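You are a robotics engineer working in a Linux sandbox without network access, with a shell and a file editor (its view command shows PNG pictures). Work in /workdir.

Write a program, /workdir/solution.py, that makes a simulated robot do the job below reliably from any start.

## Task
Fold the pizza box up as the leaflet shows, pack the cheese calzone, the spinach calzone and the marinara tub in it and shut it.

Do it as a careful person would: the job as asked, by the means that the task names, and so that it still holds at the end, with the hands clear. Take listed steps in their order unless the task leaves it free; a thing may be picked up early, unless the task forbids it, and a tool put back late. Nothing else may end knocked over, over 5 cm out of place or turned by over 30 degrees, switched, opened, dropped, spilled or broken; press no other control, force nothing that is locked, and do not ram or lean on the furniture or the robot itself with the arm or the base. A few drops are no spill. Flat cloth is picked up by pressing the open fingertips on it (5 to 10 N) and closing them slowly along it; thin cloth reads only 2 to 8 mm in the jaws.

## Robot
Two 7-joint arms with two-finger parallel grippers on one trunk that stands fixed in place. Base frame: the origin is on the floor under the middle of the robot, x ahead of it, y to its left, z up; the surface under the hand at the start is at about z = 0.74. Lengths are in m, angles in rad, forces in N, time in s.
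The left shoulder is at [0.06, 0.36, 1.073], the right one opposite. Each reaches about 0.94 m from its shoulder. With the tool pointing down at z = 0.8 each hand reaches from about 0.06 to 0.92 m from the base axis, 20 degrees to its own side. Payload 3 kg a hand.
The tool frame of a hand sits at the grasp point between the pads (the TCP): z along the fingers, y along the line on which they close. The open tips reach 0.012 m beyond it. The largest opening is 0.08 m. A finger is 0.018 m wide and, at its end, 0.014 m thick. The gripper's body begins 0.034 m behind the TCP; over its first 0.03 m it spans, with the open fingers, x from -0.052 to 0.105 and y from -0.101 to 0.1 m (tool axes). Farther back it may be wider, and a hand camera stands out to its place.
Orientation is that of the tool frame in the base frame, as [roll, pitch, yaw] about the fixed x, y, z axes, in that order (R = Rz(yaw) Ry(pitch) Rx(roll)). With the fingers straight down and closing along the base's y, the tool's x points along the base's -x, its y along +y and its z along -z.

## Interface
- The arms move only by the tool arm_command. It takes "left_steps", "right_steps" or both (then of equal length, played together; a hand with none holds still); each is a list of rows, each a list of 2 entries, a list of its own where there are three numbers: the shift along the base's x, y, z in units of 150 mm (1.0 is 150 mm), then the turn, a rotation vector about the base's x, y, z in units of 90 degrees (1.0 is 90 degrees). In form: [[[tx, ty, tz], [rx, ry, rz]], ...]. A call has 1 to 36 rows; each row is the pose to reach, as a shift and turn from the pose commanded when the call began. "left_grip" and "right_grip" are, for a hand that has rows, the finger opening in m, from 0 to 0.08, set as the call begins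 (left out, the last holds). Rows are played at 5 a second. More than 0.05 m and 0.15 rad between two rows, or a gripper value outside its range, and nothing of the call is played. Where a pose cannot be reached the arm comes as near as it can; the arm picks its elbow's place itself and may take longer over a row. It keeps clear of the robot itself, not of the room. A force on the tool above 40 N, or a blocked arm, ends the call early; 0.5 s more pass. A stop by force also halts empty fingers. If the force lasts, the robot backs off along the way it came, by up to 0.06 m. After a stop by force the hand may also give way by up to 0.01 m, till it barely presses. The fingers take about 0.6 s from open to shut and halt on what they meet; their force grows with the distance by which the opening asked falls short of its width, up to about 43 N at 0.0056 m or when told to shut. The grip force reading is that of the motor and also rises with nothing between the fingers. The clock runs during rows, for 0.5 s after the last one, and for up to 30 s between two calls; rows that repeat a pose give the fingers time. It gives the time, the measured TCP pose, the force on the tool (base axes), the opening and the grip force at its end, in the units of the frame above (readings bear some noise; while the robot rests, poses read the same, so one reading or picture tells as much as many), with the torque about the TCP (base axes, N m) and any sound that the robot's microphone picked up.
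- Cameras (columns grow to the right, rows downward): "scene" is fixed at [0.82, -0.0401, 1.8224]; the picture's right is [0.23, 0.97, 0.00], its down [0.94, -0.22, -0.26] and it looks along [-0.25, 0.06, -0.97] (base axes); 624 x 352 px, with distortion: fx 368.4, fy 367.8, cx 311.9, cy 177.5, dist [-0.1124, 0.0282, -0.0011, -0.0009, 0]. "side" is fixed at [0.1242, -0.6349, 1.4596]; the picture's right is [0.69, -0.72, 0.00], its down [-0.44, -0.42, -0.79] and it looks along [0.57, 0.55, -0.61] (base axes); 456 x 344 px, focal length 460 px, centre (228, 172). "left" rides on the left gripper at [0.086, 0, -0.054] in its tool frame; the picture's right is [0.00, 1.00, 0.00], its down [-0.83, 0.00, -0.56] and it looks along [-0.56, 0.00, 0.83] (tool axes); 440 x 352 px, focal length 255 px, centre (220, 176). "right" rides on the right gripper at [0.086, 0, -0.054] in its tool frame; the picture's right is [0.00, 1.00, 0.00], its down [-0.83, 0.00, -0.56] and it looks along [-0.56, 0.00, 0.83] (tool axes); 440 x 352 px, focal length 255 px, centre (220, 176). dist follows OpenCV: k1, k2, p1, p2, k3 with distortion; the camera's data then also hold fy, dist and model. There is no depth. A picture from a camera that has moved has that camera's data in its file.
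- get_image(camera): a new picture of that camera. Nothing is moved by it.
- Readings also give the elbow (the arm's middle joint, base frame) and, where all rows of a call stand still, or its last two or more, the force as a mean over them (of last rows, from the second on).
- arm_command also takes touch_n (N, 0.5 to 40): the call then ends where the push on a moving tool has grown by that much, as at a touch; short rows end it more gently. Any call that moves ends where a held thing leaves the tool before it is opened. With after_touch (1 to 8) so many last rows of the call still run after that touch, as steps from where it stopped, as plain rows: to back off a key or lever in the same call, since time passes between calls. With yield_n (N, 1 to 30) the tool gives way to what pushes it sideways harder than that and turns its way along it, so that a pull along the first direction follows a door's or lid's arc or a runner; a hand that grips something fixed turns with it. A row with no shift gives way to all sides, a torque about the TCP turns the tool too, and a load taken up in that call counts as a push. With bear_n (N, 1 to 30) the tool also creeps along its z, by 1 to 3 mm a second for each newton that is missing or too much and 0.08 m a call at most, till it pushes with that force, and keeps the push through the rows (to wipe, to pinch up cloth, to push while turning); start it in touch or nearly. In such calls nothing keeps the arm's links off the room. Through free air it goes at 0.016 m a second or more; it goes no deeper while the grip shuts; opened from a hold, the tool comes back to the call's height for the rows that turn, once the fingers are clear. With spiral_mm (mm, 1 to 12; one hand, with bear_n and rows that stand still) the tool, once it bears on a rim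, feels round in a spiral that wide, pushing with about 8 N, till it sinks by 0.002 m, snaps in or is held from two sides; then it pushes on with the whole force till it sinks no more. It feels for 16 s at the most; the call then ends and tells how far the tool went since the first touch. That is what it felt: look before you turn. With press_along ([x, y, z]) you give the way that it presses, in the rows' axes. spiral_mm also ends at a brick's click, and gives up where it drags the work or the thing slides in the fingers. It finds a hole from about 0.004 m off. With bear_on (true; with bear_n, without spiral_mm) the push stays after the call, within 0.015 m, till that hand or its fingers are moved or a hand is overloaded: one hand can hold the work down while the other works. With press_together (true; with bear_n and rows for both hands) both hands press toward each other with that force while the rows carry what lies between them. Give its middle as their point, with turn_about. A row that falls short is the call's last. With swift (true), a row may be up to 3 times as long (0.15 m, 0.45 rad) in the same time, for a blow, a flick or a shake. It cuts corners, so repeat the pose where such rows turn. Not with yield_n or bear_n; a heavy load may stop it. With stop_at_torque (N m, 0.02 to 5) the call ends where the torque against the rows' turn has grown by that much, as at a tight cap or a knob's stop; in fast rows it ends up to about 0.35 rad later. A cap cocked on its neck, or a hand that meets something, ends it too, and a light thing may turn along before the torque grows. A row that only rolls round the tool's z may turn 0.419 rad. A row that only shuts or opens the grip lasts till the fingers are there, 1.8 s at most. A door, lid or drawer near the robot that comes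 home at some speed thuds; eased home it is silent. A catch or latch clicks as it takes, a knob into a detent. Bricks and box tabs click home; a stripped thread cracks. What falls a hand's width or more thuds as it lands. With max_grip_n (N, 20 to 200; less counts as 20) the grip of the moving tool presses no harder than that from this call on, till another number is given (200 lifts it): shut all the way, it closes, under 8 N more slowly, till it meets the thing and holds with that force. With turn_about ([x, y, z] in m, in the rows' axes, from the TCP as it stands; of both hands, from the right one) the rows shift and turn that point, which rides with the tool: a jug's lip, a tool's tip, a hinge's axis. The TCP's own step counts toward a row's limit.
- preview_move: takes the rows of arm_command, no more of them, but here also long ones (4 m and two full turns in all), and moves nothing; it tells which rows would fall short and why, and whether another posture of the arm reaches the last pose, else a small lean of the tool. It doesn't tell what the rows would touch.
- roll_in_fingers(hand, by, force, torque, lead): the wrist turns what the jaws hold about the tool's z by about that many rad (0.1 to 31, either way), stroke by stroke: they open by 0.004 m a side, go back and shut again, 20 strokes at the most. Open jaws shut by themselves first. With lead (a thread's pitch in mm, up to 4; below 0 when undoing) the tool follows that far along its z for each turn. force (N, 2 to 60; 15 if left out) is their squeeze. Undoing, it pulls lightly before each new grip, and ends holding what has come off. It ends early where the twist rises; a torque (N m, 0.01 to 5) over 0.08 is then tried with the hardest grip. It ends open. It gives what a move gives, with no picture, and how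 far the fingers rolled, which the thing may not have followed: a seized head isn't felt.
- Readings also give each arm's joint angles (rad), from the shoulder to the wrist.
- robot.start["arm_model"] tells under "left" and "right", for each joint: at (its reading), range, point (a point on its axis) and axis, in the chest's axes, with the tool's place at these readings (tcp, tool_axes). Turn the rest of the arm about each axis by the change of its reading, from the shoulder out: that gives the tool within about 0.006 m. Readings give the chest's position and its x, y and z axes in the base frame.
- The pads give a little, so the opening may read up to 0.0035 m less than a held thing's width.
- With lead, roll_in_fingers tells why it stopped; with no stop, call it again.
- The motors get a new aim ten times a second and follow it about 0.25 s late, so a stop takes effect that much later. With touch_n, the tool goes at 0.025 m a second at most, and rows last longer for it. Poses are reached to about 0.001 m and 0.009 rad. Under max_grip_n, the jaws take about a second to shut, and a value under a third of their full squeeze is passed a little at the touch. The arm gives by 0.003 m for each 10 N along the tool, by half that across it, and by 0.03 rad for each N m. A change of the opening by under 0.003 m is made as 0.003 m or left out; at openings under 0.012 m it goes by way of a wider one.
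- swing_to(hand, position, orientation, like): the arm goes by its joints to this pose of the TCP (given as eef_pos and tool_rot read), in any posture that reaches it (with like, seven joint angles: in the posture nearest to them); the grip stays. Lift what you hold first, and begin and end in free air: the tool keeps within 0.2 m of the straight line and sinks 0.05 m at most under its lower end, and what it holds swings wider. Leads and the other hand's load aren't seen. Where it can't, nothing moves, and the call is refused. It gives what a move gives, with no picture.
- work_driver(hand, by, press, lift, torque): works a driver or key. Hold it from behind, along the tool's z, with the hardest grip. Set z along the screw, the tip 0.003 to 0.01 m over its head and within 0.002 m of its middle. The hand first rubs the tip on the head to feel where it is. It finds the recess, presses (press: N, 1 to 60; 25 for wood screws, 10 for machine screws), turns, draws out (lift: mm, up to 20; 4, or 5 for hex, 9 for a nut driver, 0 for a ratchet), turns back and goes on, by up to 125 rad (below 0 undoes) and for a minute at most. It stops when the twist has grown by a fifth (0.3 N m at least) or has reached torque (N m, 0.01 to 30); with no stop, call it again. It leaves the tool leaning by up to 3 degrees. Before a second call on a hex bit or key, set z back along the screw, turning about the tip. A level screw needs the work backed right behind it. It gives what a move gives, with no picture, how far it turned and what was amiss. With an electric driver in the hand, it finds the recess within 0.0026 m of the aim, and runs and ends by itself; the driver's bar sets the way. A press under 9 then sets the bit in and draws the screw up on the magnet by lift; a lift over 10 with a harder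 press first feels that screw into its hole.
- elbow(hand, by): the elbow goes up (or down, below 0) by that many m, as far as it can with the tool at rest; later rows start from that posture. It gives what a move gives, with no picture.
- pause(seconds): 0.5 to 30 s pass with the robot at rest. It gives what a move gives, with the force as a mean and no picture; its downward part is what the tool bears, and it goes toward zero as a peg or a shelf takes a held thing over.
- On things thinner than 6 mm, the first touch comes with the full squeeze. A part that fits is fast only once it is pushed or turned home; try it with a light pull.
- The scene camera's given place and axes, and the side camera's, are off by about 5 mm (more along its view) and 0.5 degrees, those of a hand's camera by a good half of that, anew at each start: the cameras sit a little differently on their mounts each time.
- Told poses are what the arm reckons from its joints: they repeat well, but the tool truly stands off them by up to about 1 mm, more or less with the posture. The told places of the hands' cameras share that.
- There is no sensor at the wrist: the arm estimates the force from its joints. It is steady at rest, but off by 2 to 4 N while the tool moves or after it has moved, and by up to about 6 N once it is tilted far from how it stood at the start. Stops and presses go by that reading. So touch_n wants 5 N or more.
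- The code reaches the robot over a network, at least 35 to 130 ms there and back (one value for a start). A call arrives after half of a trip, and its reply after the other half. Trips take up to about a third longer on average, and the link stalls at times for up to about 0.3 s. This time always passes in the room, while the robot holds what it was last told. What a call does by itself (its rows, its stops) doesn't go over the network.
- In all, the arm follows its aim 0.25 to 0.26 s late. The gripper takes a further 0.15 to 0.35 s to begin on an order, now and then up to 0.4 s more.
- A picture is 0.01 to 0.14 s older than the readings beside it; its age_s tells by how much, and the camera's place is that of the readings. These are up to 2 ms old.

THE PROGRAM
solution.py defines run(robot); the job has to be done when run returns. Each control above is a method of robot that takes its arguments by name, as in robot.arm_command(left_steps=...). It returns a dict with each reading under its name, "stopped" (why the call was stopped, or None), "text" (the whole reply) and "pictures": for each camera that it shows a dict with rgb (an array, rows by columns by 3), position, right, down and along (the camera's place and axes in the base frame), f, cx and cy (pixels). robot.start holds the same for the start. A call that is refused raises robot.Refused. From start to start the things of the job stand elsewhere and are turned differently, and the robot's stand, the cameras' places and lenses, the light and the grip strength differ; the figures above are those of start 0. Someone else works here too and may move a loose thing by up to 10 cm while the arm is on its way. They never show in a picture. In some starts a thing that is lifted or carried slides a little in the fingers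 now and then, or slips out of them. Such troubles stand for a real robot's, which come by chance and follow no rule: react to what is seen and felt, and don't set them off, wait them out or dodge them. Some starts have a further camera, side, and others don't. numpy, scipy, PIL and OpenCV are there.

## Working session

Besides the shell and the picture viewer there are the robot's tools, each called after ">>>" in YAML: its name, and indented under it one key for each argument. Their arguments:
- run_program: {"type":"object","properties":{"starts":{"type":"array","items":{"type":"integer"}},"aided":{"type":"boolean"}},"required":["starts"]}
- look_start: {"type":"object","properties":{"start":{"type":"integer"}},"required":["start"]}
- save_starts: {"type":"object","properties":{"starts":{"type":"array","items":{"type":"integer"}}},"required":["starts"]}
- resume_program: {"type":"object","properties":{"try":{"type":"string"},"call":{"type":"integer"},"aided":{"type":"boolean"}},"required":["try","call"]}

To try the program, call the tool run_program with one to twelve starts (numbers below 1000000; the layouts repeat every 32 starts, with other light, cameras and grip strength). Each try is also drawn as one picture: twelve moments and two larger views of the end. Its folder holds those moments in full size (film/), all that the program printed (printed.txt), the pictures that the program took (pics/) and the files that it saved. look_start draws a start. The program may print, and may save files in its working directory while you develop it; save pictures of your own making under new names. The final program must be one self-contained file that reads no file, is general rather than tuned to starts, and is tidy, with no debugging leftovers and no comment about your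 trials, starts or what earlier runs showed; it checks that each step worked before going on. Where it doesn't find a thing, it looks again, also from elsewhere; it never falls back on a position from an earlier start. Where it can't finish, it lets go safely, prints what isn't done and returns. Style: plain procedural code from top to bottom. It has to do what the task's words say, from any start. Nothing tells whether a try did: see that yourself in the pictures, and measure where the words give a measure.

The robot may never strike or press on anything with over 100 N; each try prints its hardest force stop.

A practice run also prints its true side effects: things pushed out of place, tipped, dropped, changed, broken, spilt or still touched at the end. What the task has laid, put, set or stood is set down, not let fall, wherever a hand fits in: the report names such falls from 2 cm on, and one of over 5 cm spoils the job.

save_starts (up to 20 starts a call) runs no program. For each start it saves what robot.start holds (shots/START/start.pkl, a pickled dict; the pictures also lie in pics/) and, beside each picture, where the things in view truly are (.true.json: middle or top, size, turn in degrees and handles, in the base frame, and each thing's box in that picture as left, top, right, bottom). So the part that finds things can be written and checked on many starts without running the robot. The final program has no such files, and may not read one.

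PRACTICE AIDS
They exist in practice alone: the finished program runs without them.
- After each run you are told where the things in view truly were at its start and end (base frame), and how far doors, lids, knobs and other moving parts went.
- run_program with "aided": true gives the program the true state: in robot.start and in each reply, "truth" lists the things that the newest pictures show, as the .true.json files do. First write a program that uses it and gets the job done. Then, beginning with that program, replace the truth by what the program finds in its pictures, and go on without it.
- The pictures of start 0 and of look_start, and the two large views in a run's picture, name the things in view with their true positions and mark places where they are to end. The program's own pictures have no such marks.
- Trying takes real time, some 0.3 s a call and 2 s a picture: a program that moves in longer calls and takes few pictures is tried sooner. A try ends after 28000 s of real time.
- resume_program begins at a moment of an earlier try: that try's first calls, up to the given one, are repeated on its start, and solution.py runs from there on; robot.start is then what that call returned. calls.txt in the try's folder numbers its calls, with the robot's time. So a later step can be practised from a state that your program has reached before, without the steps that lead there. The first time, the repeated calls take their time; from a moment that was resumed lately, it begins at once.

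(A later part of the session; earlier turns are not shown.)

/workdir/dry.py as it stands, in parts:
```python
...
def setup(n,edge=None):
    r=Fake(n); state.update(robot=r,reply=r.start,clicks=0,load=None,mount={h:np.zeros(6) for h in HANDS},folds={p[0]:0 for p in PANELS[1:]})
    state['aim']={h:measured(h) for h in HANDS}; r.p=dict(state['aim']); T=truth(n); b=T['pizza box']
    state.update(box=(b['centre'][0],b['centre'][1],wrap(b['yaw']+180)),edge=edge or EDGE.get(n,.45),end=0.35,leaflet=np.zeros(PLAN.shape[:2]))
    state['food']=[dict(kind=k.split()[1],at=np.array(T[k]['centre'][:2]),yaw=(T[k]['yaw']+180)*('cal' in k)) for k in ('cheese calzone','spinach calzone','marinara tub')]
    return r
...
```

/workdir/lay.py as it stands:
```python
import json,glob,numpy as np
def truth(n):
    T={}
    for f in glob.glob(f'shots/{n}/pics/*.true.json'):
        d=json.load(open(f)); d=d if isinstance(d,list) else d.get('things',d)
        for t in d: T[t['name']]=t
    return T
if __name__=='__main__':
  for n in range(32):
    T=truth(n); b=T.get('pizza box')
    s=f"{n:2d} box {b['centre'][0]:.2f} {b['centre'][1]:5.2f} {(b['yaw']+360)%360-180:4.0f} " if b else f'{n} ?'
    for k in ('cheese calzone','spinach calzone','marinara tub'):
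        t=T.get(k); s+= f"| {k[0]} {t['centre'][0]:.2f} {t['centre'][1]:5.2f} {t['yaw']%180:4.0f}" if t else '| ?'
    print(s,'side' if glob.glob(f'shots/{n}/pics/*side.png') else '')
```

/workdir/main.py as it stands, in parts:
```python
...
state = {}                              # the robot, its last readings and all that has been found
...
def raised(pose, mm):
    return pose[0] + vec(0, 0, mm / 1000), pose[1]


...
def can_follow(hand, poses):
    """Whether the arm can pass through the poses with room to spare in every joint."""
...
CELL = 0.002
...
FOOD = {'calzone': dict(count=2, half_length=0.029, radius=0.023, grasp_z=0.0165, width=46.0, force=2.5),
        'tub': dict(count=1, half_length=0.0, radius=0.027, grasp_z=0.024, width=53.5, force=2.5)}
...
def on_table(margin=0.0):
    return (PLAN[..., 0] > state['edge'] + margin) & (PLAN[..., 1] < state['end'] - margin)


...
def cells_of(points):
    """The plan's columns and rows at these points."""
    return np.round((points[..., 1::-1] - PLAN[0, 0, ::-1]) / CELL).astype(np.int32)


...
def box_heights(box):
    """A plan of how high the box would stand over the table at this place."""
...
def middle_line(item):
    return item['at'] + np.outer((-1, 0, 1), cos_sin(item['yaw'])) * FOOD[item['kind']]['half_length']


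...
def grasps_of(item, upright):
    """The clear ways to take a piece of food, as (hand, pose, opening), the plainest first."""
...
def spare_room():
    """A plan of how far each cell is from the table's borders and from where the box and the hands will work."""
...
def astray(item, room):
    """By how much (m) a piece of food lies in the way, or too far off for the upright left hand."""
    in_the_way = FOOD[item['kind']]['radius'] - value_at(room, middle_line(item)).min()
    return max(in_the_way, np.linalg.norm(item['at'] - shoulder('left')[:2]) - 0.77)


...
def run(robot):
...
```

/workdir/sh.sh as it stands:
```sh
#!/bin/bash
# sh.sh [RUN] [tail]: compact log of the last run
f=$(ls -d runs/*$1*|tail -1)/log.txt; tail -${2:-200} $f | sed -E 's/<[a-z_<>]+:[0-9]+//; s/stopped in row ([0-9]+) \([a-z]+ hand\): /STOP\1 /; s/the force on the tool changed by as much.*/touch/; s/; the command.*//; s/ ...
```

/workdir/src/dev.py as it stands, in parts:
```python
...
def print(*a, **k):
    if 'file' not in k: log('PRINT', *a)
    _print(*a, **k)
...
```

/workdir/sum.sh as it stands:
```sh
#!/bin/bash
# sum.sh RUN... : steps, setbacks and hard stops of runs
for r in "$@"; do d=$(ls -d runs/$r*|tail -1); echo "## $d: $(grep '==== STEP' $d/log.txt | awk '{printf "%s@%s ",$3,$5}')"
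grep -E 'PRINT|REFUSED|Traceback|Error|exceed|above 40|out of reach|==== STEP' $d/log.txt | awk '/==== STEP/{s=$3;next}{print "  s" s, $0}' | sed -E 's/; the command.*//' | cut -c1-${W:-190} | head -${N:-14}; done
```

>>> run_program:
  starts: [32,33,10,15,19,31]
  aided: true

```text
start 32: the program ran to its end; ended at 1374 s after 546 calls; force stops 0; side effects: none; picture: runs/059_start32/film.png
truly, at the start (base frame, m): pizza box middle [0.648, -0.045, 0.741], turned -171.0 degrees; cheese calzone middle [0.571, 0.257, 0.753], turned 79.0 degrees; pizza box inside top [0.649, -0.047, 0.743], turned -171.0 degrees; spinach calzone middle [0.804, 0.271, 0.753], turned 83.0 degrees; marinara tub middle [0.675, 0.302, 0.754], turned -108.0 degrees; pizza box right back ear middle [0.55, -0.184, 0.741], turned to 0.0 degrees (shut 90.0, open 0.0); pizza box right side middle [0.532, -0.063, 0.741], turned to 0.0 degrees (shut 90.0, open 0.0); pizza box inner wall middle [0.621, 0.135, 0.741], turned to -0.0 degrees (shut 90.0, open 0.0); pizza box back wall middle [0.667, -0.167, 0.741], turned to -0.0 degrees (shut 90.0, open 0.0); pizza box wall top middle [0.625, 0.106, 0.741], turned to -0.0 degrees (shut 90.0, open 0.0); pizza box right lid wing middle [0.579, -0.303, 0.741], turned to 0.0 degrees (shut 90.0, open 0.0); pizza box right front ear middle [0.513, 0.058, 0.741], turned to -0.0 degrees (shut 90.0, open 0.0); pizza box front wall middle [0.63, 0.077, 0.741], turned to -0.0 degrees (shut 90.0, open 0.0); pizza box lid middle [0.685, -0.284, 0.741], turned to 0.0 degrees (shut 90.0, open 0.0); pizza box left back ear middle [0.784, -0.148, 0.741], turned to 0.0 degrees (shut 90.0, open 0.0); pizza box left side middle [0.765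, -0.027, 0.741], turned to 0.0 degrees (shut 90.0, open 0.0)
truly, at the end (base frame, m): pizza box middle [0.612, -0.007, 0.741], turned 91.0 degrees; cheese calzone middle [0.586, 0.027, 0.756], turned -180.0 degrees; pizza box inside top [0.61, -0.007, 0.743], turned 91.0 degrees; spinach calzone middle [0.59, -0.045, 0.756], turned 1.0 degrees; marinara tub middle [0.663, -0.008, 0.757], turned -107.0 degrees
truly, parts that move: pizza box right back ear turns from 90 (shut) to 0 (open) degrees: 0 at the start, -0.3 to 121.4 on the way, 89.6 at the end; pizza box right side turns from 90 (shut) to 0 (open) degrees: 0 at the start, 0 to 103.7 on the way, 89.5 at the end; pizza box inner wall turns from 90 (shut) to 0 (open) degrees: -0 at the start, -0 to 110.4 on the way, 88.9 at the end; pizza box back wall turns from 90 (shut) to 0 (open) degrees: -0 at the start, -1.2 to 90.4 on the way, 89.9 at the end; pizza box wall top turns from 90 (shut) to 0 (open) degrees: -0 at the start, -0 to 98.3 on the way, 90.4 at the end; pizza box right lid wing turns from 90 (shut) to 0 (open) degrees: 0 at the start, 0 to 114.6 on the way, 88 at the end; pizza box right front ear turns from 90 (shut) to 0 (open) degrees: -0 at the start, -0 to 112.1 on the way, 89.6 at the end; pizza box front wall turns from 90 (shut) to 0 (open) degrees: -0 at the start, -0 to 102.7 on the way, 89.5 at the end
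The box is folded, packed and shut.

start 33: the program ran to its end; ended at 1443 s after 590 calls; force stops 0; side effects: none; picture: runs/059_start33/film.png
truly, at the start (base frame, m): pizza box middle [0.637, -0.225, 0.741], turned 142.0 degrees; cheese calzone middle [0.542, 0.053, 0.753], turned 115.0 degrees; pizza box inside top [0.636, -0.226, 0.743], turned 142.0 degrees; spinach calzone middle [0.697, 0.108, 0.753], turned -88.0 degrees; marinara tub middle [0.809, 0.182, 0.754], turned 179.0 degrees; pizza box right back ear middle [0.468, -0.249, 0.741], turned to 0.0 degrees (shut 90.0, open 0.0); pizza box back wall middle [0.561, -0.322, 0.741], turned to -0.0 degrees (shut 90.0, open 0.0); pizza box right lid wing middle [0.401, -0.352, 0.741], turned to 0.0 degrees (shut 90.0, open 0.0); pizza box lid middle [0.489, -0.415, 0.741], turned to -0.0 degrees (shut 90.0, open 0.0); pizza box right side middle [0.543, -0.152, 0.741], turned to 0.0 degrees (shut 90.0, open 0.0); pizza box left back ear middle [0.655, -0.394, 0.741], turned to 0.0 degrees (shut 90.0, open 0.0); pizza box left lid wing middle [0.572, -0.484, 0.741], turned to 0.0 degrees (shut 90.0, open 0.0); pizza box lid flap middle [0.419, -0.505, 0.741], turned to 0.0 degrees (shut 90.0, open 0.0); pizza box left side middle [0.73, -0.297, 0.741], turned to -0.0 degrees (shut 90.0, open 0.0); pizza box right front ear middle [0.619, -0.056, 0.741], turned to -0.0 degrees (shut 90.0, open 0.0); pizza box front wall middle [0.712, -0.127, 0.741], turned to -0.0 degrees (shut 90.0, open 0.0)
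truly, at the end (base frame, m): pizza box middle [0.611, -0.004, 0.741], turned 92.0 degrees; cheese calzone middle [0.586, 0.03, 0.756], turned -179.0 degrees; pizza box inside top [0.61, -0.004, 0.743], turned 92.0 degrees; spinach calzone middle [0.588, -0.042, 0.756], turned 2.0 degrees; marinara tub middle [0.664, -0.002, 0.757], turned -179.0 degrees
truly, parts that move: pizza box right back ear turns from 90 (shut) to 0 (open) degrees: 0 at the start, 0 to 124.4 on the way, 89.6 at the end; pizza box back wall turns from 90 (shut) to 0 (open) degrees: -0 at the start, -1.6 to 90.4 on the way, 90 at the end; pizza box right lid wing turns from 90 (shut) to 0 (open) degrees: 0 at the start, -0.2 to 114.6 on the way, 88 at the end; pizza box lid turns from 90 (shut) to 0 (open) degrees: -0 at the start, -0.4 to 92 on the way, 92 at the end; pizza box right side turns from 90 (shut) to 0 (open) degrees: 0 at the start, 0 to 103.7 on the way, 89.5 at the end; pizza box left back ear turns from 90 (shut) to 0 (open) degrees: 0 at the start, 0 to 128.5 on the way, 89.6 at the end; pizza box left lid wing turns from 90 (shut) to 0 (open) degrees: 0 at the start, 0 to 111.7 on the way, 88 at the end; pizza box lid flap turns from 90 (shut) to 0 (open) degrees: 0 at the start, -2.7 to 114.2 on the way, 88.2 at the end
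Setback: no way was found to move the tub
The box is folded, packed and shut.

start 10: the program ran to its end; ended at 1510 s after 624 calls; force stops 0; side effects: none; picture: runs/059_start10/film.png
truly, at the start (base frame, m): pizza box middle [0.639, -0.196, 0.741], turned -169.0 degrees; cheese calzone middle [0.592, 0.103, 0.753], turned 25.0 degrees; pizza box inside top [0.639, -0.198, 0.743], turned -169.0 degrees; spinach calzone middle [0.868, 0.024, 0.753], turned 173.0 degrees; marinara tub middle [0.709, 0.077, 0.754], turned -139.0 degrees; pizza box right side middle [0.523, -0.219, 0.741], turned to 0.0 degrees (shut 90.0, open 0.0); pizza box right back ear middle [0.547, -0.339, 0.741], turned to 0.0 degrees (shut 90.0, open 0.0); pizza box right front ear middle [0.499, -0.099, 0.741], turned to -0.0 degrees (shut 90.0, open 0.0); pizza box back wall middle [0.663, -0.317, 0.741], turned to -0.0 degrees (shut 90.0, open 0.0); pizza box front wall middle [0.615, -0.075, 0.741], turned to -0.0 degrees (shut 90.0, open 0.0); pizza box right lid wing middle [0.581, -0.457, 0.741], turned to 0.0 degrees (shut 90.0, open 0.0); pizza box wall top middle [0.609, -0.046, 0.741], turned to -0.0 degrees (shut 90.0, open 0.0); pizza box inner wall middle [0.603, -0.017, 0.741], turned to -0.0 degrees (shut 90.0, open 0.0); pizza box lid middle [0.686, -0.432, 0.741], turned to 0.0 degrees (shut 90.0, open 0.0); pizza box left side middle [0.755, -0.173, 0.741], turned to 0.0 degrees (shut 90.0, open 0.0); pizza box left front ear middle [0.73, -0.053, 0.741], turned to -0.0 degrees (shut 90.0, open 0.0)
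truly, at the end (base frame, m): pizza box middle [0.612, -0.003, 0.741], turned 91.0 degrees; cheese calzone middle [0.588, 0.032, 0.756], turned -179.0 degrees; pizza box inside top [0.611, -0.003, 0.743], turned 91.0 degrees; spinach calzone middle [0.589, -0.04, 0.756], turned 1.0 degrees; marinara tub middle [0.666, -0.002, 0.757], turned -138.0 degrees
truly, parts that move: pizza box right side turns from 90 (shut) to 0 (open) degrees: 0 at the start, 0 to 104.2 on the way, 89.5 at the end; pizza box right back ear turns from 90 (shut) to 0 (open) degrees: 0 at the start, 0 to 120.9 on the way, 89.8 at the end; pizza box right front ear turns from 90 (shut) to 0 (open) degrees: -0 at the start, -0.4 to 108.7 on the way, 89.6 at the end; pizza box back wall turns from 90 (shut) to 0 (open) degrees: -0 at the start, -1.1 to 90.5 on the way, 90.3 at the end; pizza box front wall turns from 90 (shut) to 0 (open) degrees: -0 at the start, -0 to 101.4 on the way, 89.5 at the end; pizza box right lid wing turns from 90 (shut) to 0 (open) degrees: 0 at the start, -0.3 to 114.6 on the way, 88 at the end; pizza box wall top turns from 90 (shut) to 0 (open) degrees: -0 at the start, -0 to 98.2 on the way, 90.1 at the end; pizza box inner wall turns from 90 (shut) to 0 (open) degrees: -0 at the start, -0 to 110.3 on the way, 89.2 at the end
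The box is folded, packed and shut.

start 15: the program ran to its end; ended at 209 s after 123 calls; force stops 0; side effects: none; picture: runs/059_start15/film.png
truly, at the start (base frame, m): pizza box middle [0.646, -0.251, 0.741], turned -167.0 degrees; cheese calzone middle [0.664, 0.05, 0.753], turned -82.0 degrees; pizza box inside top [0.646, -0.252, 0.743], turned -167.0 degrees; spinach calzone middle [0.832, 0.129, 0.753], turned -145.0 degrees; marinara tub middle [0.853, -0.107, 0.754], turned -153.0 degrees; pizza box right side middle [0.531, -0.278, 0.741], turned to 0.0 degrees (shut 90.0, open 0.0); pizza box right front ear middle [0.502, -0.159, 0.741], turned to -0.0 degrees (shut 90.0, open 0.0); pizza box right back ear middle [0.559, -0.397, 0.741], turned to 0.0 degrees (shut 90.0, open 0.0); pizza box front wall middle [0.617, -0.131, 0.741], turned to -0.0 degrees (shut 90.0, open 0.0); pizza box back wall middle [0.674, -0.371, 0.741], turned to -0.0 degrees (shut 90.0, open 0.0); pizza box wall top middle [0.61, -0.102, 0.741], turned to -0.0 degrees (shut 90.0, open 0.0); pizza box inner wall middle [0.603, -0.073, 0.741], turned to -0.0 degrees (shut 90.0, open 0.0); pizza box right lid wing middle [0.597, -0.514, 0.741], turned to 0.0 degrees (shut 90.0, open 0.0); pizza box left side middle [0.76, -0.223, 0.741], turned to 0.0 degrees (shut 90.0, open 0.0); pizza box left front ear middle [0.732, -0.104, 0.741], turned to -0.0 degrees (shut 90.0, open 0.0); pizza box lid middle [0.702, -0.485, 0.741], turned to 0.0 degrees (shut 90.0, open 0.0)
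truly, at the end (base frame, m): pizza box middle [0.646, -0.251, 0.741], turned -167.0 degrees; cheese calzone middle [0.664, 0.05, 0.753], turned -82.0 degrees; pizza box inside top [0.646, -0.252, 0.743], turned -167.0 degrees; spinach calzone middle [0.832, 0.129, 0.753], turned -145.0 degrees; marinara tub middle [0.853, -0.107, 0.754], turned -153.0 degrees; pizza box right lid wing middle [0.597, -0.514, 0.741], turned to 0.0 degrees (shut 90.0, open 0.0); pizza box right back ear middle [0.559, -0.397, 0.741], turned to 0.0 degrees (shut 90.0, open 0.0); pizza box lid middle [0.702, -0.485, 0.741], turned to 0.0 degrees (shut 90.0, open 0.0); pizza box lid flap middle [0.728, -0.596, 0.741], turned to 0.0 degrees (shut 90.0, open 0.0)
truly, parts that move: pizza box right side turns from 90 (shut) to 0 (open) degrees: 0 at the start, 0 to 0 on the way, 0 at the end; pizza box right front ear turns from 90 (shut) to 0 (open) degrees: -0 at the start, -0 to -0 on the way, -0 at the end; pizza box right back ear turns from 90 (shut) to 0 (open) degrees: 0 at the start, 0 to 0 on the way, 0 at the end; pizza box front wall turns from 90 (shut) to 0 (open) degrees: -0 at the start, -0 to -0 on the way, -0 at the end; pizza box back wall turns from 90 (shut) to 0 (open) degrees: -0 at the start, -0 to -0 on the way, -0 at the end; pizza box wall top turns from 90 (shut) to 0 (open) degrees: -0 at the start, -0 to -0 on the way, -0 at the end; pizza box inner wall turns from 90 (shut) to 0 (open) degrees: -0 at the start, -0 to -0 on the way, -0 at the end; pizza box right lid wing turns from 90 (shut) to 0 (open) degrees: 0 at the start, 0 to 0 on the way, 0 at the end
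Setback: no way was found to move the calzone
Setback: no way was found to move the calzone
Setback: it found no way there; nothing moved
Setback: no way was found to move the calzone
Setback: no way was found to move the calzone
Setback: no way was found to move the calzone
Setback: no way was found to move the calzone
Setback: no way was found to move the calzone
Not done: move the food out of the way

start 19: the program ran to its end; ended at 1471 s after 581 calls; force stops 0; side effects: none; picture: runs/059_start19/film.png
truly, at the start (base frame, m): pizza box middle [0.663, -0.002, 0.741], turned -161.0 degrees; cheese calzone middle [0.605, 0.308, 0.753], turned 41.0 degrees; pizza box inside top [0.664, -0.004, 0.743], turned -161.0 degrees; spinach calzone middle [0.804, 0.319, 0.753], turned -38.0 degrees; marinara tub middle [0.849, 0.092, 0.754], turned 141.0 degrees; pizza box inner wall middle [0.604, 0.171, 0.741], turned to 0.0 degrees (shut 90.0, open 0.0); pizza box wall top middle [0.614, 0.143, 0.741], turned to -0.0 degrees (shut 90.0, open 0.0); pizza box right front ear middle [0.512, 0.075, 0.741], turned to -0.0 degrees (shut 90.0, open 0.0); pizza box front wall middle [0.623, 0.115, 0.741], turned to -0.0 degrees (shut 90.0, open 0.0); pizza box right back ear middle [0.592, -0.156, 0.741], turned to 0.0 degrees (shut 90.0, open 0.0); pizza box back wall middle [0.704, -0.119, 0.741], turned to -0.0 degrees (shut 90.0, open 0.0); pizza box right lid wing middle [0.641, -0.269, 0.741], turned to 0.0 degrees (shut 90.0, open 0.0); pizza box right side middle [0.552, -0.04, 0.741], turned to 0.0 degrees (shut 90.0, open 0.0); pizza box lid middle [0.742, -0.23, 0.741], turned to 0.0 degrees (shut 90.0, open 0.0); pizza box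 left front ear middle [0.735, 0.152, 0.741], turned to -0.0 degrees (shut 90.0, open 0.0); pizza box left back ear middle [0.815, -0.079, 0.741], turned to 0.0 degrees (shut 90.0, open 0.0)
truly, at the end (base frame, m): pizza box middle [0.613, 0.0, 0.741], turned 89.0 degrees; cheese calzone middle [0.59, 0.036, 0.756], turned 179.0 degrees; pizza box inside top [0.611, 0.0, 0.743], turned 89.0 degrees; spinach calzone middle [0.588, -0.036, 0.756], turned -1.0 degrees; marinara tub middle [0.667, -0.001, 0.757], turned 141.0 degrees
truly, parts that move: pizza box inner wall turns from 90 (shut) to 0 (open) degrees: 0 at the start, 0 to 110.5 on the way, 88.5 at the end; pizza box wall top turns from 90 (shut) to 0 (open) degrees: -0 at the start, -0 to 98.3 on the way, 90.7 at the end; pizza box right front ear turns from 90 (shut) to 0 (open) degrees: -0 at the start, -0 to 108.7 on the way, 89.6 at the end; pizza box front wall turns from 90 (shut) to 0 (open) degrees: -0 at the start, -0 to 101 on the way, 89.5 at the end; pizza box right back ear turns from 90 (shut) to 0 (open) degrees: 0 at the start, -0.6 to 121.3 on the way, 89.8 at the end; pizza box back wall turns from 90 (shut) to 0 (open) degrees: -0 at the start, -1.3 to 90.4 on the way, 90.2 at the end; pizza box right lid wing turns from 90 (shut) to 0 (open) degrees: 0 at the start, 0 to 114.7 on the way, 88 at the end; pizza box right side turns from 90 (shut) to 0 (open) degrees: 0 at the start, 0 to 103 on the way, 89.5 at the end
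The box is folded, packed and shut.

start 31: the program ran to its end; ended at 1499 s after 627 calls; force stops 0; side effects: none; picture: runs/059_start31/film.png
truly, at the start (base frame, m): pizza box middle [0.571, -0.111, 0.741], turned -180.0 degrees; cheese calzone middle [0.854, 0.042, 0.753], turned -153.0 degrees; pizza box inside top [0.571, -0.112, 0.743], turned -180.0 degrees; spinach calzone middle [0.614, 0.17, 0.753], turned 143.0 degrees; marinara tub middle [0.798, 0.165, 0.754], turned -94.0 degrees; pizza box right back ear middle [0.453, -0.234, 0.741], turned to 0.0 degrees (shut 90.0, open 0.0); pizza box back wall middle [0.571, -0.234, 0.741], turned to -0.0 degrees (shut 90.0, open 0.0); pizza box right side middle [0.452, -0.111, 0.741], turned to -0.0 degrees (shut 90.0, open 0.0); pizza box right lid wing middle [0.464, -0.356, 0.741], turned to 0.0 degrees (shut 90.0, open 0.0); pizza box lid middle [0.572, -0.352, 0.741], turned to 0.0 degrees (shut 90.0, open 0.0); pizza box inner wall middle [0.57, 0.072, 0.741], turned to -0.0 degrees (shut 90.0, open 0.0); pizza box left back ear middle [0.689, -0.233, 0.741], turned to 0.0 degrees (shut 90.0, open 0.0); pizza box right front ear middle [0.452, 0.011, 0.741], turned to -0.0 degrees (shut 90.0, open 0.0); pizza box left side middle [0.689, -0.11, 0.741], turned to 0.0 degrees (shut 90.0, open 0.0); pizza box wall top middle [0.57, 0.042, 0.741], turned to -0.0 degrees (shut 90.0, open 0.0); pizza box front wall middle [0.57, 0.012, 0.741], turned to -0.0 degrees (shut 90.0, open 0.0)
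truly, at the end (base frame, m): pizza box middle [0.609, 0.001, 0.741], turned 88.0 degrees; cheese calzone middle [0.584, -0.034, 0.756], turned -1.0 degrees; pizza box inside top [0.607, 0.001, 0.743], turned 88.0 degrees; spinach calzone middle [0.585, 0.037, 0.756], turned 178.0 degrees; marinara tub middle [0.66, -0.001, 0.757], turned -96.0 degrees
truly, parts that move: pizza box right back ear turns from 90 (shut) to 0 (open) degrees: 0 at the start, 0 to 134.3 on the way, 90.2 at the end; pizza box back wall turns from 90 (shut) to 0 (open) degrees: -0 at the start, -0.9 to 90.5 on the way, 90.4 at the end; pizza box right side turns from 90 (shut) to 0 (open) degrees: -0 at the start, -0 to 103.6 on the way, 89.4 at the end; pizza box right lid wing turns from 90 (shut) to 0 (open) degrees: 0 at the start, 0 to 115.1 on the way, 88 at the end; pizza box lid turns from 90 (shut) to 0 (open) degrees: 0 at the start, -1.4 to 91.6 on the way, 91.6 at the end; pizza box inner wall turns from 90 (shut) to 0 (open) degrees: -0 at the start, -0 to 110.5 on the way, 89.3 at the end; pizza box left back ear turns from 90 (shut) to 0 (open) degrees: 0 at the start, 0 to 124 on the way, 90.2 at the end; pizza box right front ear turns from 90 (shut) to 0 (open) degrees: -0 at the start, -0.6 to 107 on the way, 89.6 at the end
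Setback: the calzone is no longer where it was
The box is folded, packed and shut.
```

```bash
cd /workdir; ./sum.sh $(ls runs | grep ^059)
```

```text
## runs/059_start10: 0@1 1@33 2@103 3@171 4@221 5@261 6@300 7@324 8@364 9@423 10@468 11@478 12@513 13@545 14@573 15@593 
  s15 PRINT The box is folded, packed and shut.
## runs/059_start15: 0@1 1@33 
  s1 PRINT Setback: no way was found to move the calzone
  s1 PRINT Setback: no way was found to move the calzone
  s1 [49] REFUSED swing_to ['travel:269', 'view:337'] it found no way there; nothing moved
  s1 PRINT Setback: it found no way there; nothing moved
  s1 PRINT Setback: no way was found to move the calzone
  s1 PRINT Setback: no way was found to move the calzone
  s1 PRINT Setback: no way was found to move the calzone
  s1 PRINT Setback: no way was found to move the calzone
  s1 PRINT Setback: no way was found to move the calzone
  s1 PRINT Not done: move the food out of the way
## runs/059_start19: 0@1 1@33 2@59 3@127 4@177 5@217 6@256 7@280 8@322 9@381 10@426 11@436 12@468 13@502 14@530 15@550 
  s15 PRINT The box is folded, packed and shut.
## runs/059_start31: 0@1 1@33 2@80 3@134 4@184 5@224 6@263 7@287 8@341 9@400 10@445 11@455 12@516 13@548 14@576 15@596 
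  s1 PRINT Setback: the calzone is no longer where it was
  s15 PRINT The box is folded, packed and shut.
## runs/059_start32: 0@1 1@33 2@34 3@101 4@151 5@191 6@230 7@254 8@294 9@353 10@398 11@408 12@439 13@467 14@495 15@515 
  s15 PRINT The box is folded, packed and shut.
## runs/059_start33: 0@1 1@33 2@79 3@133 4@183 5@223 6@262 7@286 8@326 9@385 10@430 11@440 12@471 13@499 14@539 15@559 
  s7 [310] press_tabs:1097<roll_front_wall:1338  L(1.7 91.4 35.5) F(-1.5 -0.6 0.6) op16.3/0.0 R(-9.8 -109.7 18.6) F(2.1 -3.3 10.3) op0.0/30.8 left hand out of reach, approached as far as the
  s13 PRINT Setback: no way was found to move the tub
  s15 PRINT The box is folded, packed and shut.
```

```bash
cd /workdir; cp main.py good_059.py; grep -E "FOOD|FIT|STEP" runs/059_start15/log.txt | head -12 | cut -c1-260;  W=170 ./sh.sh 059_start33 900 | sed -n '/STEP 12/,/STEP 14/p' | grep -E 'FOOD|PRINT|hover|FIT'; cat tv.py
cat > plan.py <<'EOF'
# python3 plan.py RUN STEP : load a saved state and draw the plan of heights / spare room
exec(open('dry.py').read().split("if __name__")[0])
def load(run,step):
    r=setup(int(run.split('start')[1])%32); s=pickle.load(open(f'runs/{run}/step{step:02d}.pkl','rb')); r.start={**r.start,**s.pop('start')}; s.pop('aim'); state.update(s); return r
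def drawplan(out='m.png'):
    h=np.maximum(box_heights(state['box']),state['leaflet']); room=spare_room()
    im=np.zeros((*h.shape,3),np.uint8); im[...,1]=np.where(room>0,90,0); im[...,2]=np.clip(h*2500,0,200)+(h>0)*55; im[...,0]=on_table()*90
    for it in state['food']:
        e=cells_of(middle_line(it)).tolist(); cv2.line(im,e[0],e[2],(0,200,255),round(2*FOOD[it['kind']]['radius']/CELL))
    cv2.imwrite(out,cv2.resize(im[::-1,::-1],None,fx=1.4,fy=1.4))
if __name__=='__main__':
    load(sys.argv[1],int(sys.argv[2])); drawplan(); room=spare_room(); print(state['edge'],state['end'])
    for it in state['food']:
        g=grasps_of(it,False); print(it['kind'],it['at'],round(it['yaw']),'astray',round(astray(it,room),3),'grasps',len(g),sum(can_follow(h,[raised(p,75),p]) for h,p,w in g[:60]))
EOF
python3 plan.py 059_start15 1
```

```text
==== STEP 0 call 1 t=1.1 cpu=0: find the blank and the food 
FIT [1, 2, 3] share 0.60 at (649.1 -251.8 13.5) err (2.7 1.0 0.5) {} TRUE {}
FIT [4, 5, 6] share 0.43 at (650.3 -247.2 14.1) err (3.9 5.5 1.1) {} TRUE {}
FIT [7, 8, 9] share 0.48 at (648.9 -245.7 13.5) err (2.5 7.0 0.5) {} TRUE {}
FOOD [1, 2, 3] True c(664.6 52.3)98e(0.6 2.3) c(830.2 130.0)35e(-1.8 1.0) t(851.7 -106.2)0e(-1.3 0.8)
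==== STEP 1 call 33 t=65.3 cpu=16: move the food out of the way edge 0.5010 end 0.399 mount {'left': array([-0.3, -1.7,  6.1,  0.2,  0.1,  0. ]), 'right': array([-0.8, -2.1,  8.5, -0.1,  0. , -0.1])}
FIT [10, 11] share 0.97 at (646.3 -250.3 13.7) err (-0.1 2.5 0.7) {} TRUE {}
FOOD [10, 11] False t(760.0 -334.0)0e(-93.0 -227.0)
FOOD [10, 11, 12] True c(663.7 53.3)98e(-0.3 3.3) c(829.7 131.7)35e(-2.3 2.7) t(760.0 -334.0)0e(-93.0 -227.0)
FIT [13, 14] share 0.97 at (646.4 -250.2 13.7) err (-0.0 2.6 0.7) {} TRUE {}
FOOD [13, 14] False
FOOD [13, 14, 15] False c(663.6 52.8)97e(-0.4 2.8) c(829.2 131.8)34e(-2.8 2.8)
[473] hover_over:920 L(-283.3 95.9 91.2) F(0.1 -0.1 2.6) op79.4/0
FIT [47, 48] share 0.83 at (600.2 -1.8 -89.6) err (1 -0.8 0.4) {back wall: (29, 27.5)} TRUE {}
FOOD [47, 48] True t(524.5 -1.3)0e(-284.5 -183.3) c(571.6 34.5)-1e(-3.4 0.5) c(573.7 -39.9)-178e(-3.3 -1.9)
PRINT Setback: no way was found to move the tub
FIT [49, 50] share 0.84 at (600.4 -1.9 -89.6) err (1.2 -0.9 0.4) {back wall: (29, 27.5)} TRUE {}
FOOD [49, 50] False c(571.8 33.7)-1e(-3.2 -0.3) c(575.6 -39.5)-179e(-1.4 -1.5)
FOOD [49, 50, 51] True c(571.8 33.7)-1e(-3.2 -0.3) c(575.6 -39.5)-179e(-1.4 -1.5) t(807 181.3)0e(-2 -0.7)
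[513] hover_over:920 L(-181.9 207.1 98.8) F(-1 -1 1.6) op80.2/0
FIT [53, 54] share 0.86 at (600.9 -1.9 -89.6) err (1.7 -0.9 0.4) {back wall: (29, 27.5)} TRUE {}
FOOD [53, 54] True c(566.3 34.6)-3e(-8.7 0.6) c(574.4 -39.6)-178e(-2.6 -1.6) t(650.7 -1.3)0e(-1.3 -1.3)
import sys,time,pickle,json,glob
exec(open('src/a_base.py').read()); exec(open('src/b_vision.py').read()); exec(open('src/c_table.py').read())
from lay import truth
np.set_printoptions(precision=1,suppress=True,linewidth=160)
def draw(pic,g,sc=2):
    im=cv2.resize(pic['rgb'][:,:,::-1].astype(np.uint8),None,fx=sc,fy=sc,interpolation=cv2.INTER_CUBIC)
    sl=box_slabs(g); w,n=silhouette(pic,sl); px=project(pic,w@np.vstack(sl)); m,f,s=edge_offsets(pic,px,n,2)
    for p,mm,ff,ss in zip(px,m,f,s):
        if ss: cv2.circle(im,tuple(int(v*16) for v in (p+.5)*sc-.5),20,(0,255,0) if ff and abs(mm)<0.6 else (0,255,255) if ff and abs(mm)<1.2 else (0,0,255),-1,cv2.LINE_AA,4)
    c,_=cv2.findContours((pic['free']<.5).astype(np.uint8),cv2.RETR_LIST,cv2.CHAIN_APPROX_SIMPLE); cv2.drawContours(im,[(x*sc).astype(np.int32) for x in c],-1,(255,0,0),1)
    return im
def reset():
    state.update(mount={h:np.zeros(6) for h in HANDS},folds={p[0]:0 for p in PANELS[1:]},box=(0.65,-0.15,0))
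def startpic(n,h):
    s=pickle.load(open(f'shots/{n}/start.pkl','rb')); state['reply']=s
    return prepared(h,s['pictures'][h],measured(h),opening(h))
def look(run,i,setstate=True):
    q=pickle.load(open(f'runs/{run}/looks/{i:03d}.pkl','rb'))
    if setstate: state.update({k:v for k,v in q['state'].items() if v is not None})
    p=prepared(q['hand'],dict(rgb=q['rgb'],position=q['place'],right=q['axes'][:,0],down=q['axes'][:,1],along=q['axes'][:,2],f=q['focal'],cx=q['centre'][0]+.5,cy=q['centre'][1]+.5),q['tool'],q['width'])
    p.update({k:q[k] for k in ('T','now','step','call','by','state','tool','width')},id=i); return p
def tile(ims,cols,out='m.png'):
    h=max(i.shape[0] for i in ims); w=max(i.shape[1] for i in ims); rows=-(-len(ims)//cols); M=np.zeros((rows*h,cols*w,3),np.uint8)
    for k,i in enumerate(ims): M[k//cols*h:k//cols*h+i.shape[0],k%cols*w:k%cols*w+i.shape[1]]=i
    cv2.imwrite(out,M)
def foodview(p,sc=1.5):
    im=cv2.resize(p['rgb'][:,:,::-1].astype(np.uint8),None,fx=sc,fy=sc,interpolation=cv2.INTER_CUBIC)
    P=lambda x:tuple(int(v) for v in (project(p,np.array(x))+.5)*sc)
    for it in find_food(p):
        z=TABLE_Z+(.012 if it['kind']=='calzone' else .029); d=np.array(cos_sin(it['yaw']))*(.052 if it['kind']=='calzone' else .027)
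        cv2.line(im,P([*(it['at']-d),z]),P([*(it['at']+d),z]),(0,255,0),1); cv2.circle(im,P([*it['at'],z]),3,(0,255,0),1)
    for k,t in p['T'].items():
        if k in p['now'] and ('calz' in k or 'tub' in k): cv2.circle(im,P([*t['centre'][:2],TABLE_Z+(.012 if 'calz' in k else .029)]),2,(255,0,0),-1)
    cv2.putText(im,f"{p['id']} {p['by'][0]} c{p['call']}",(3,14),0,.5,(0,255,255),1); return im
0.5010000000000001 0.3990000000000008
calzone [0.66 0.05] 98 astray 0.129 grasps 405 60
calzone [0.83 0.13] 35 astray 0.039 grasps 0 0
tub [ 0.85 -0.11] 0 astray 0.263 grasps 140 56
```

```bash
cd /workdir && ls && wc -l src/*.py
```

```text
__pycache__
build.sh
dry.py
dry2.py
dry3.py
dryall.py
exp.py
exp1.py
good_059.py
kin.py
last.sh
lay.py
lg.sh
lib0.py
m.png
main.py
mont.py
old
p.py
pics
plan.py
runs
sh.sh
shots
solution.py
src
start0
sub.py
sum.sh
t1.py
t2.py
t3.py
t4.py
t5.py
tf.py
tv.py
vis.py
  282 src/a_base.py
  234 src/b_vision.py
  137 src/c_table.py
  107 src/d_look.py
   87 src/dev.py
  243 src/e_food.py
  491 src/f_fold.py
  127 src/g_run.py
 1708 total
```

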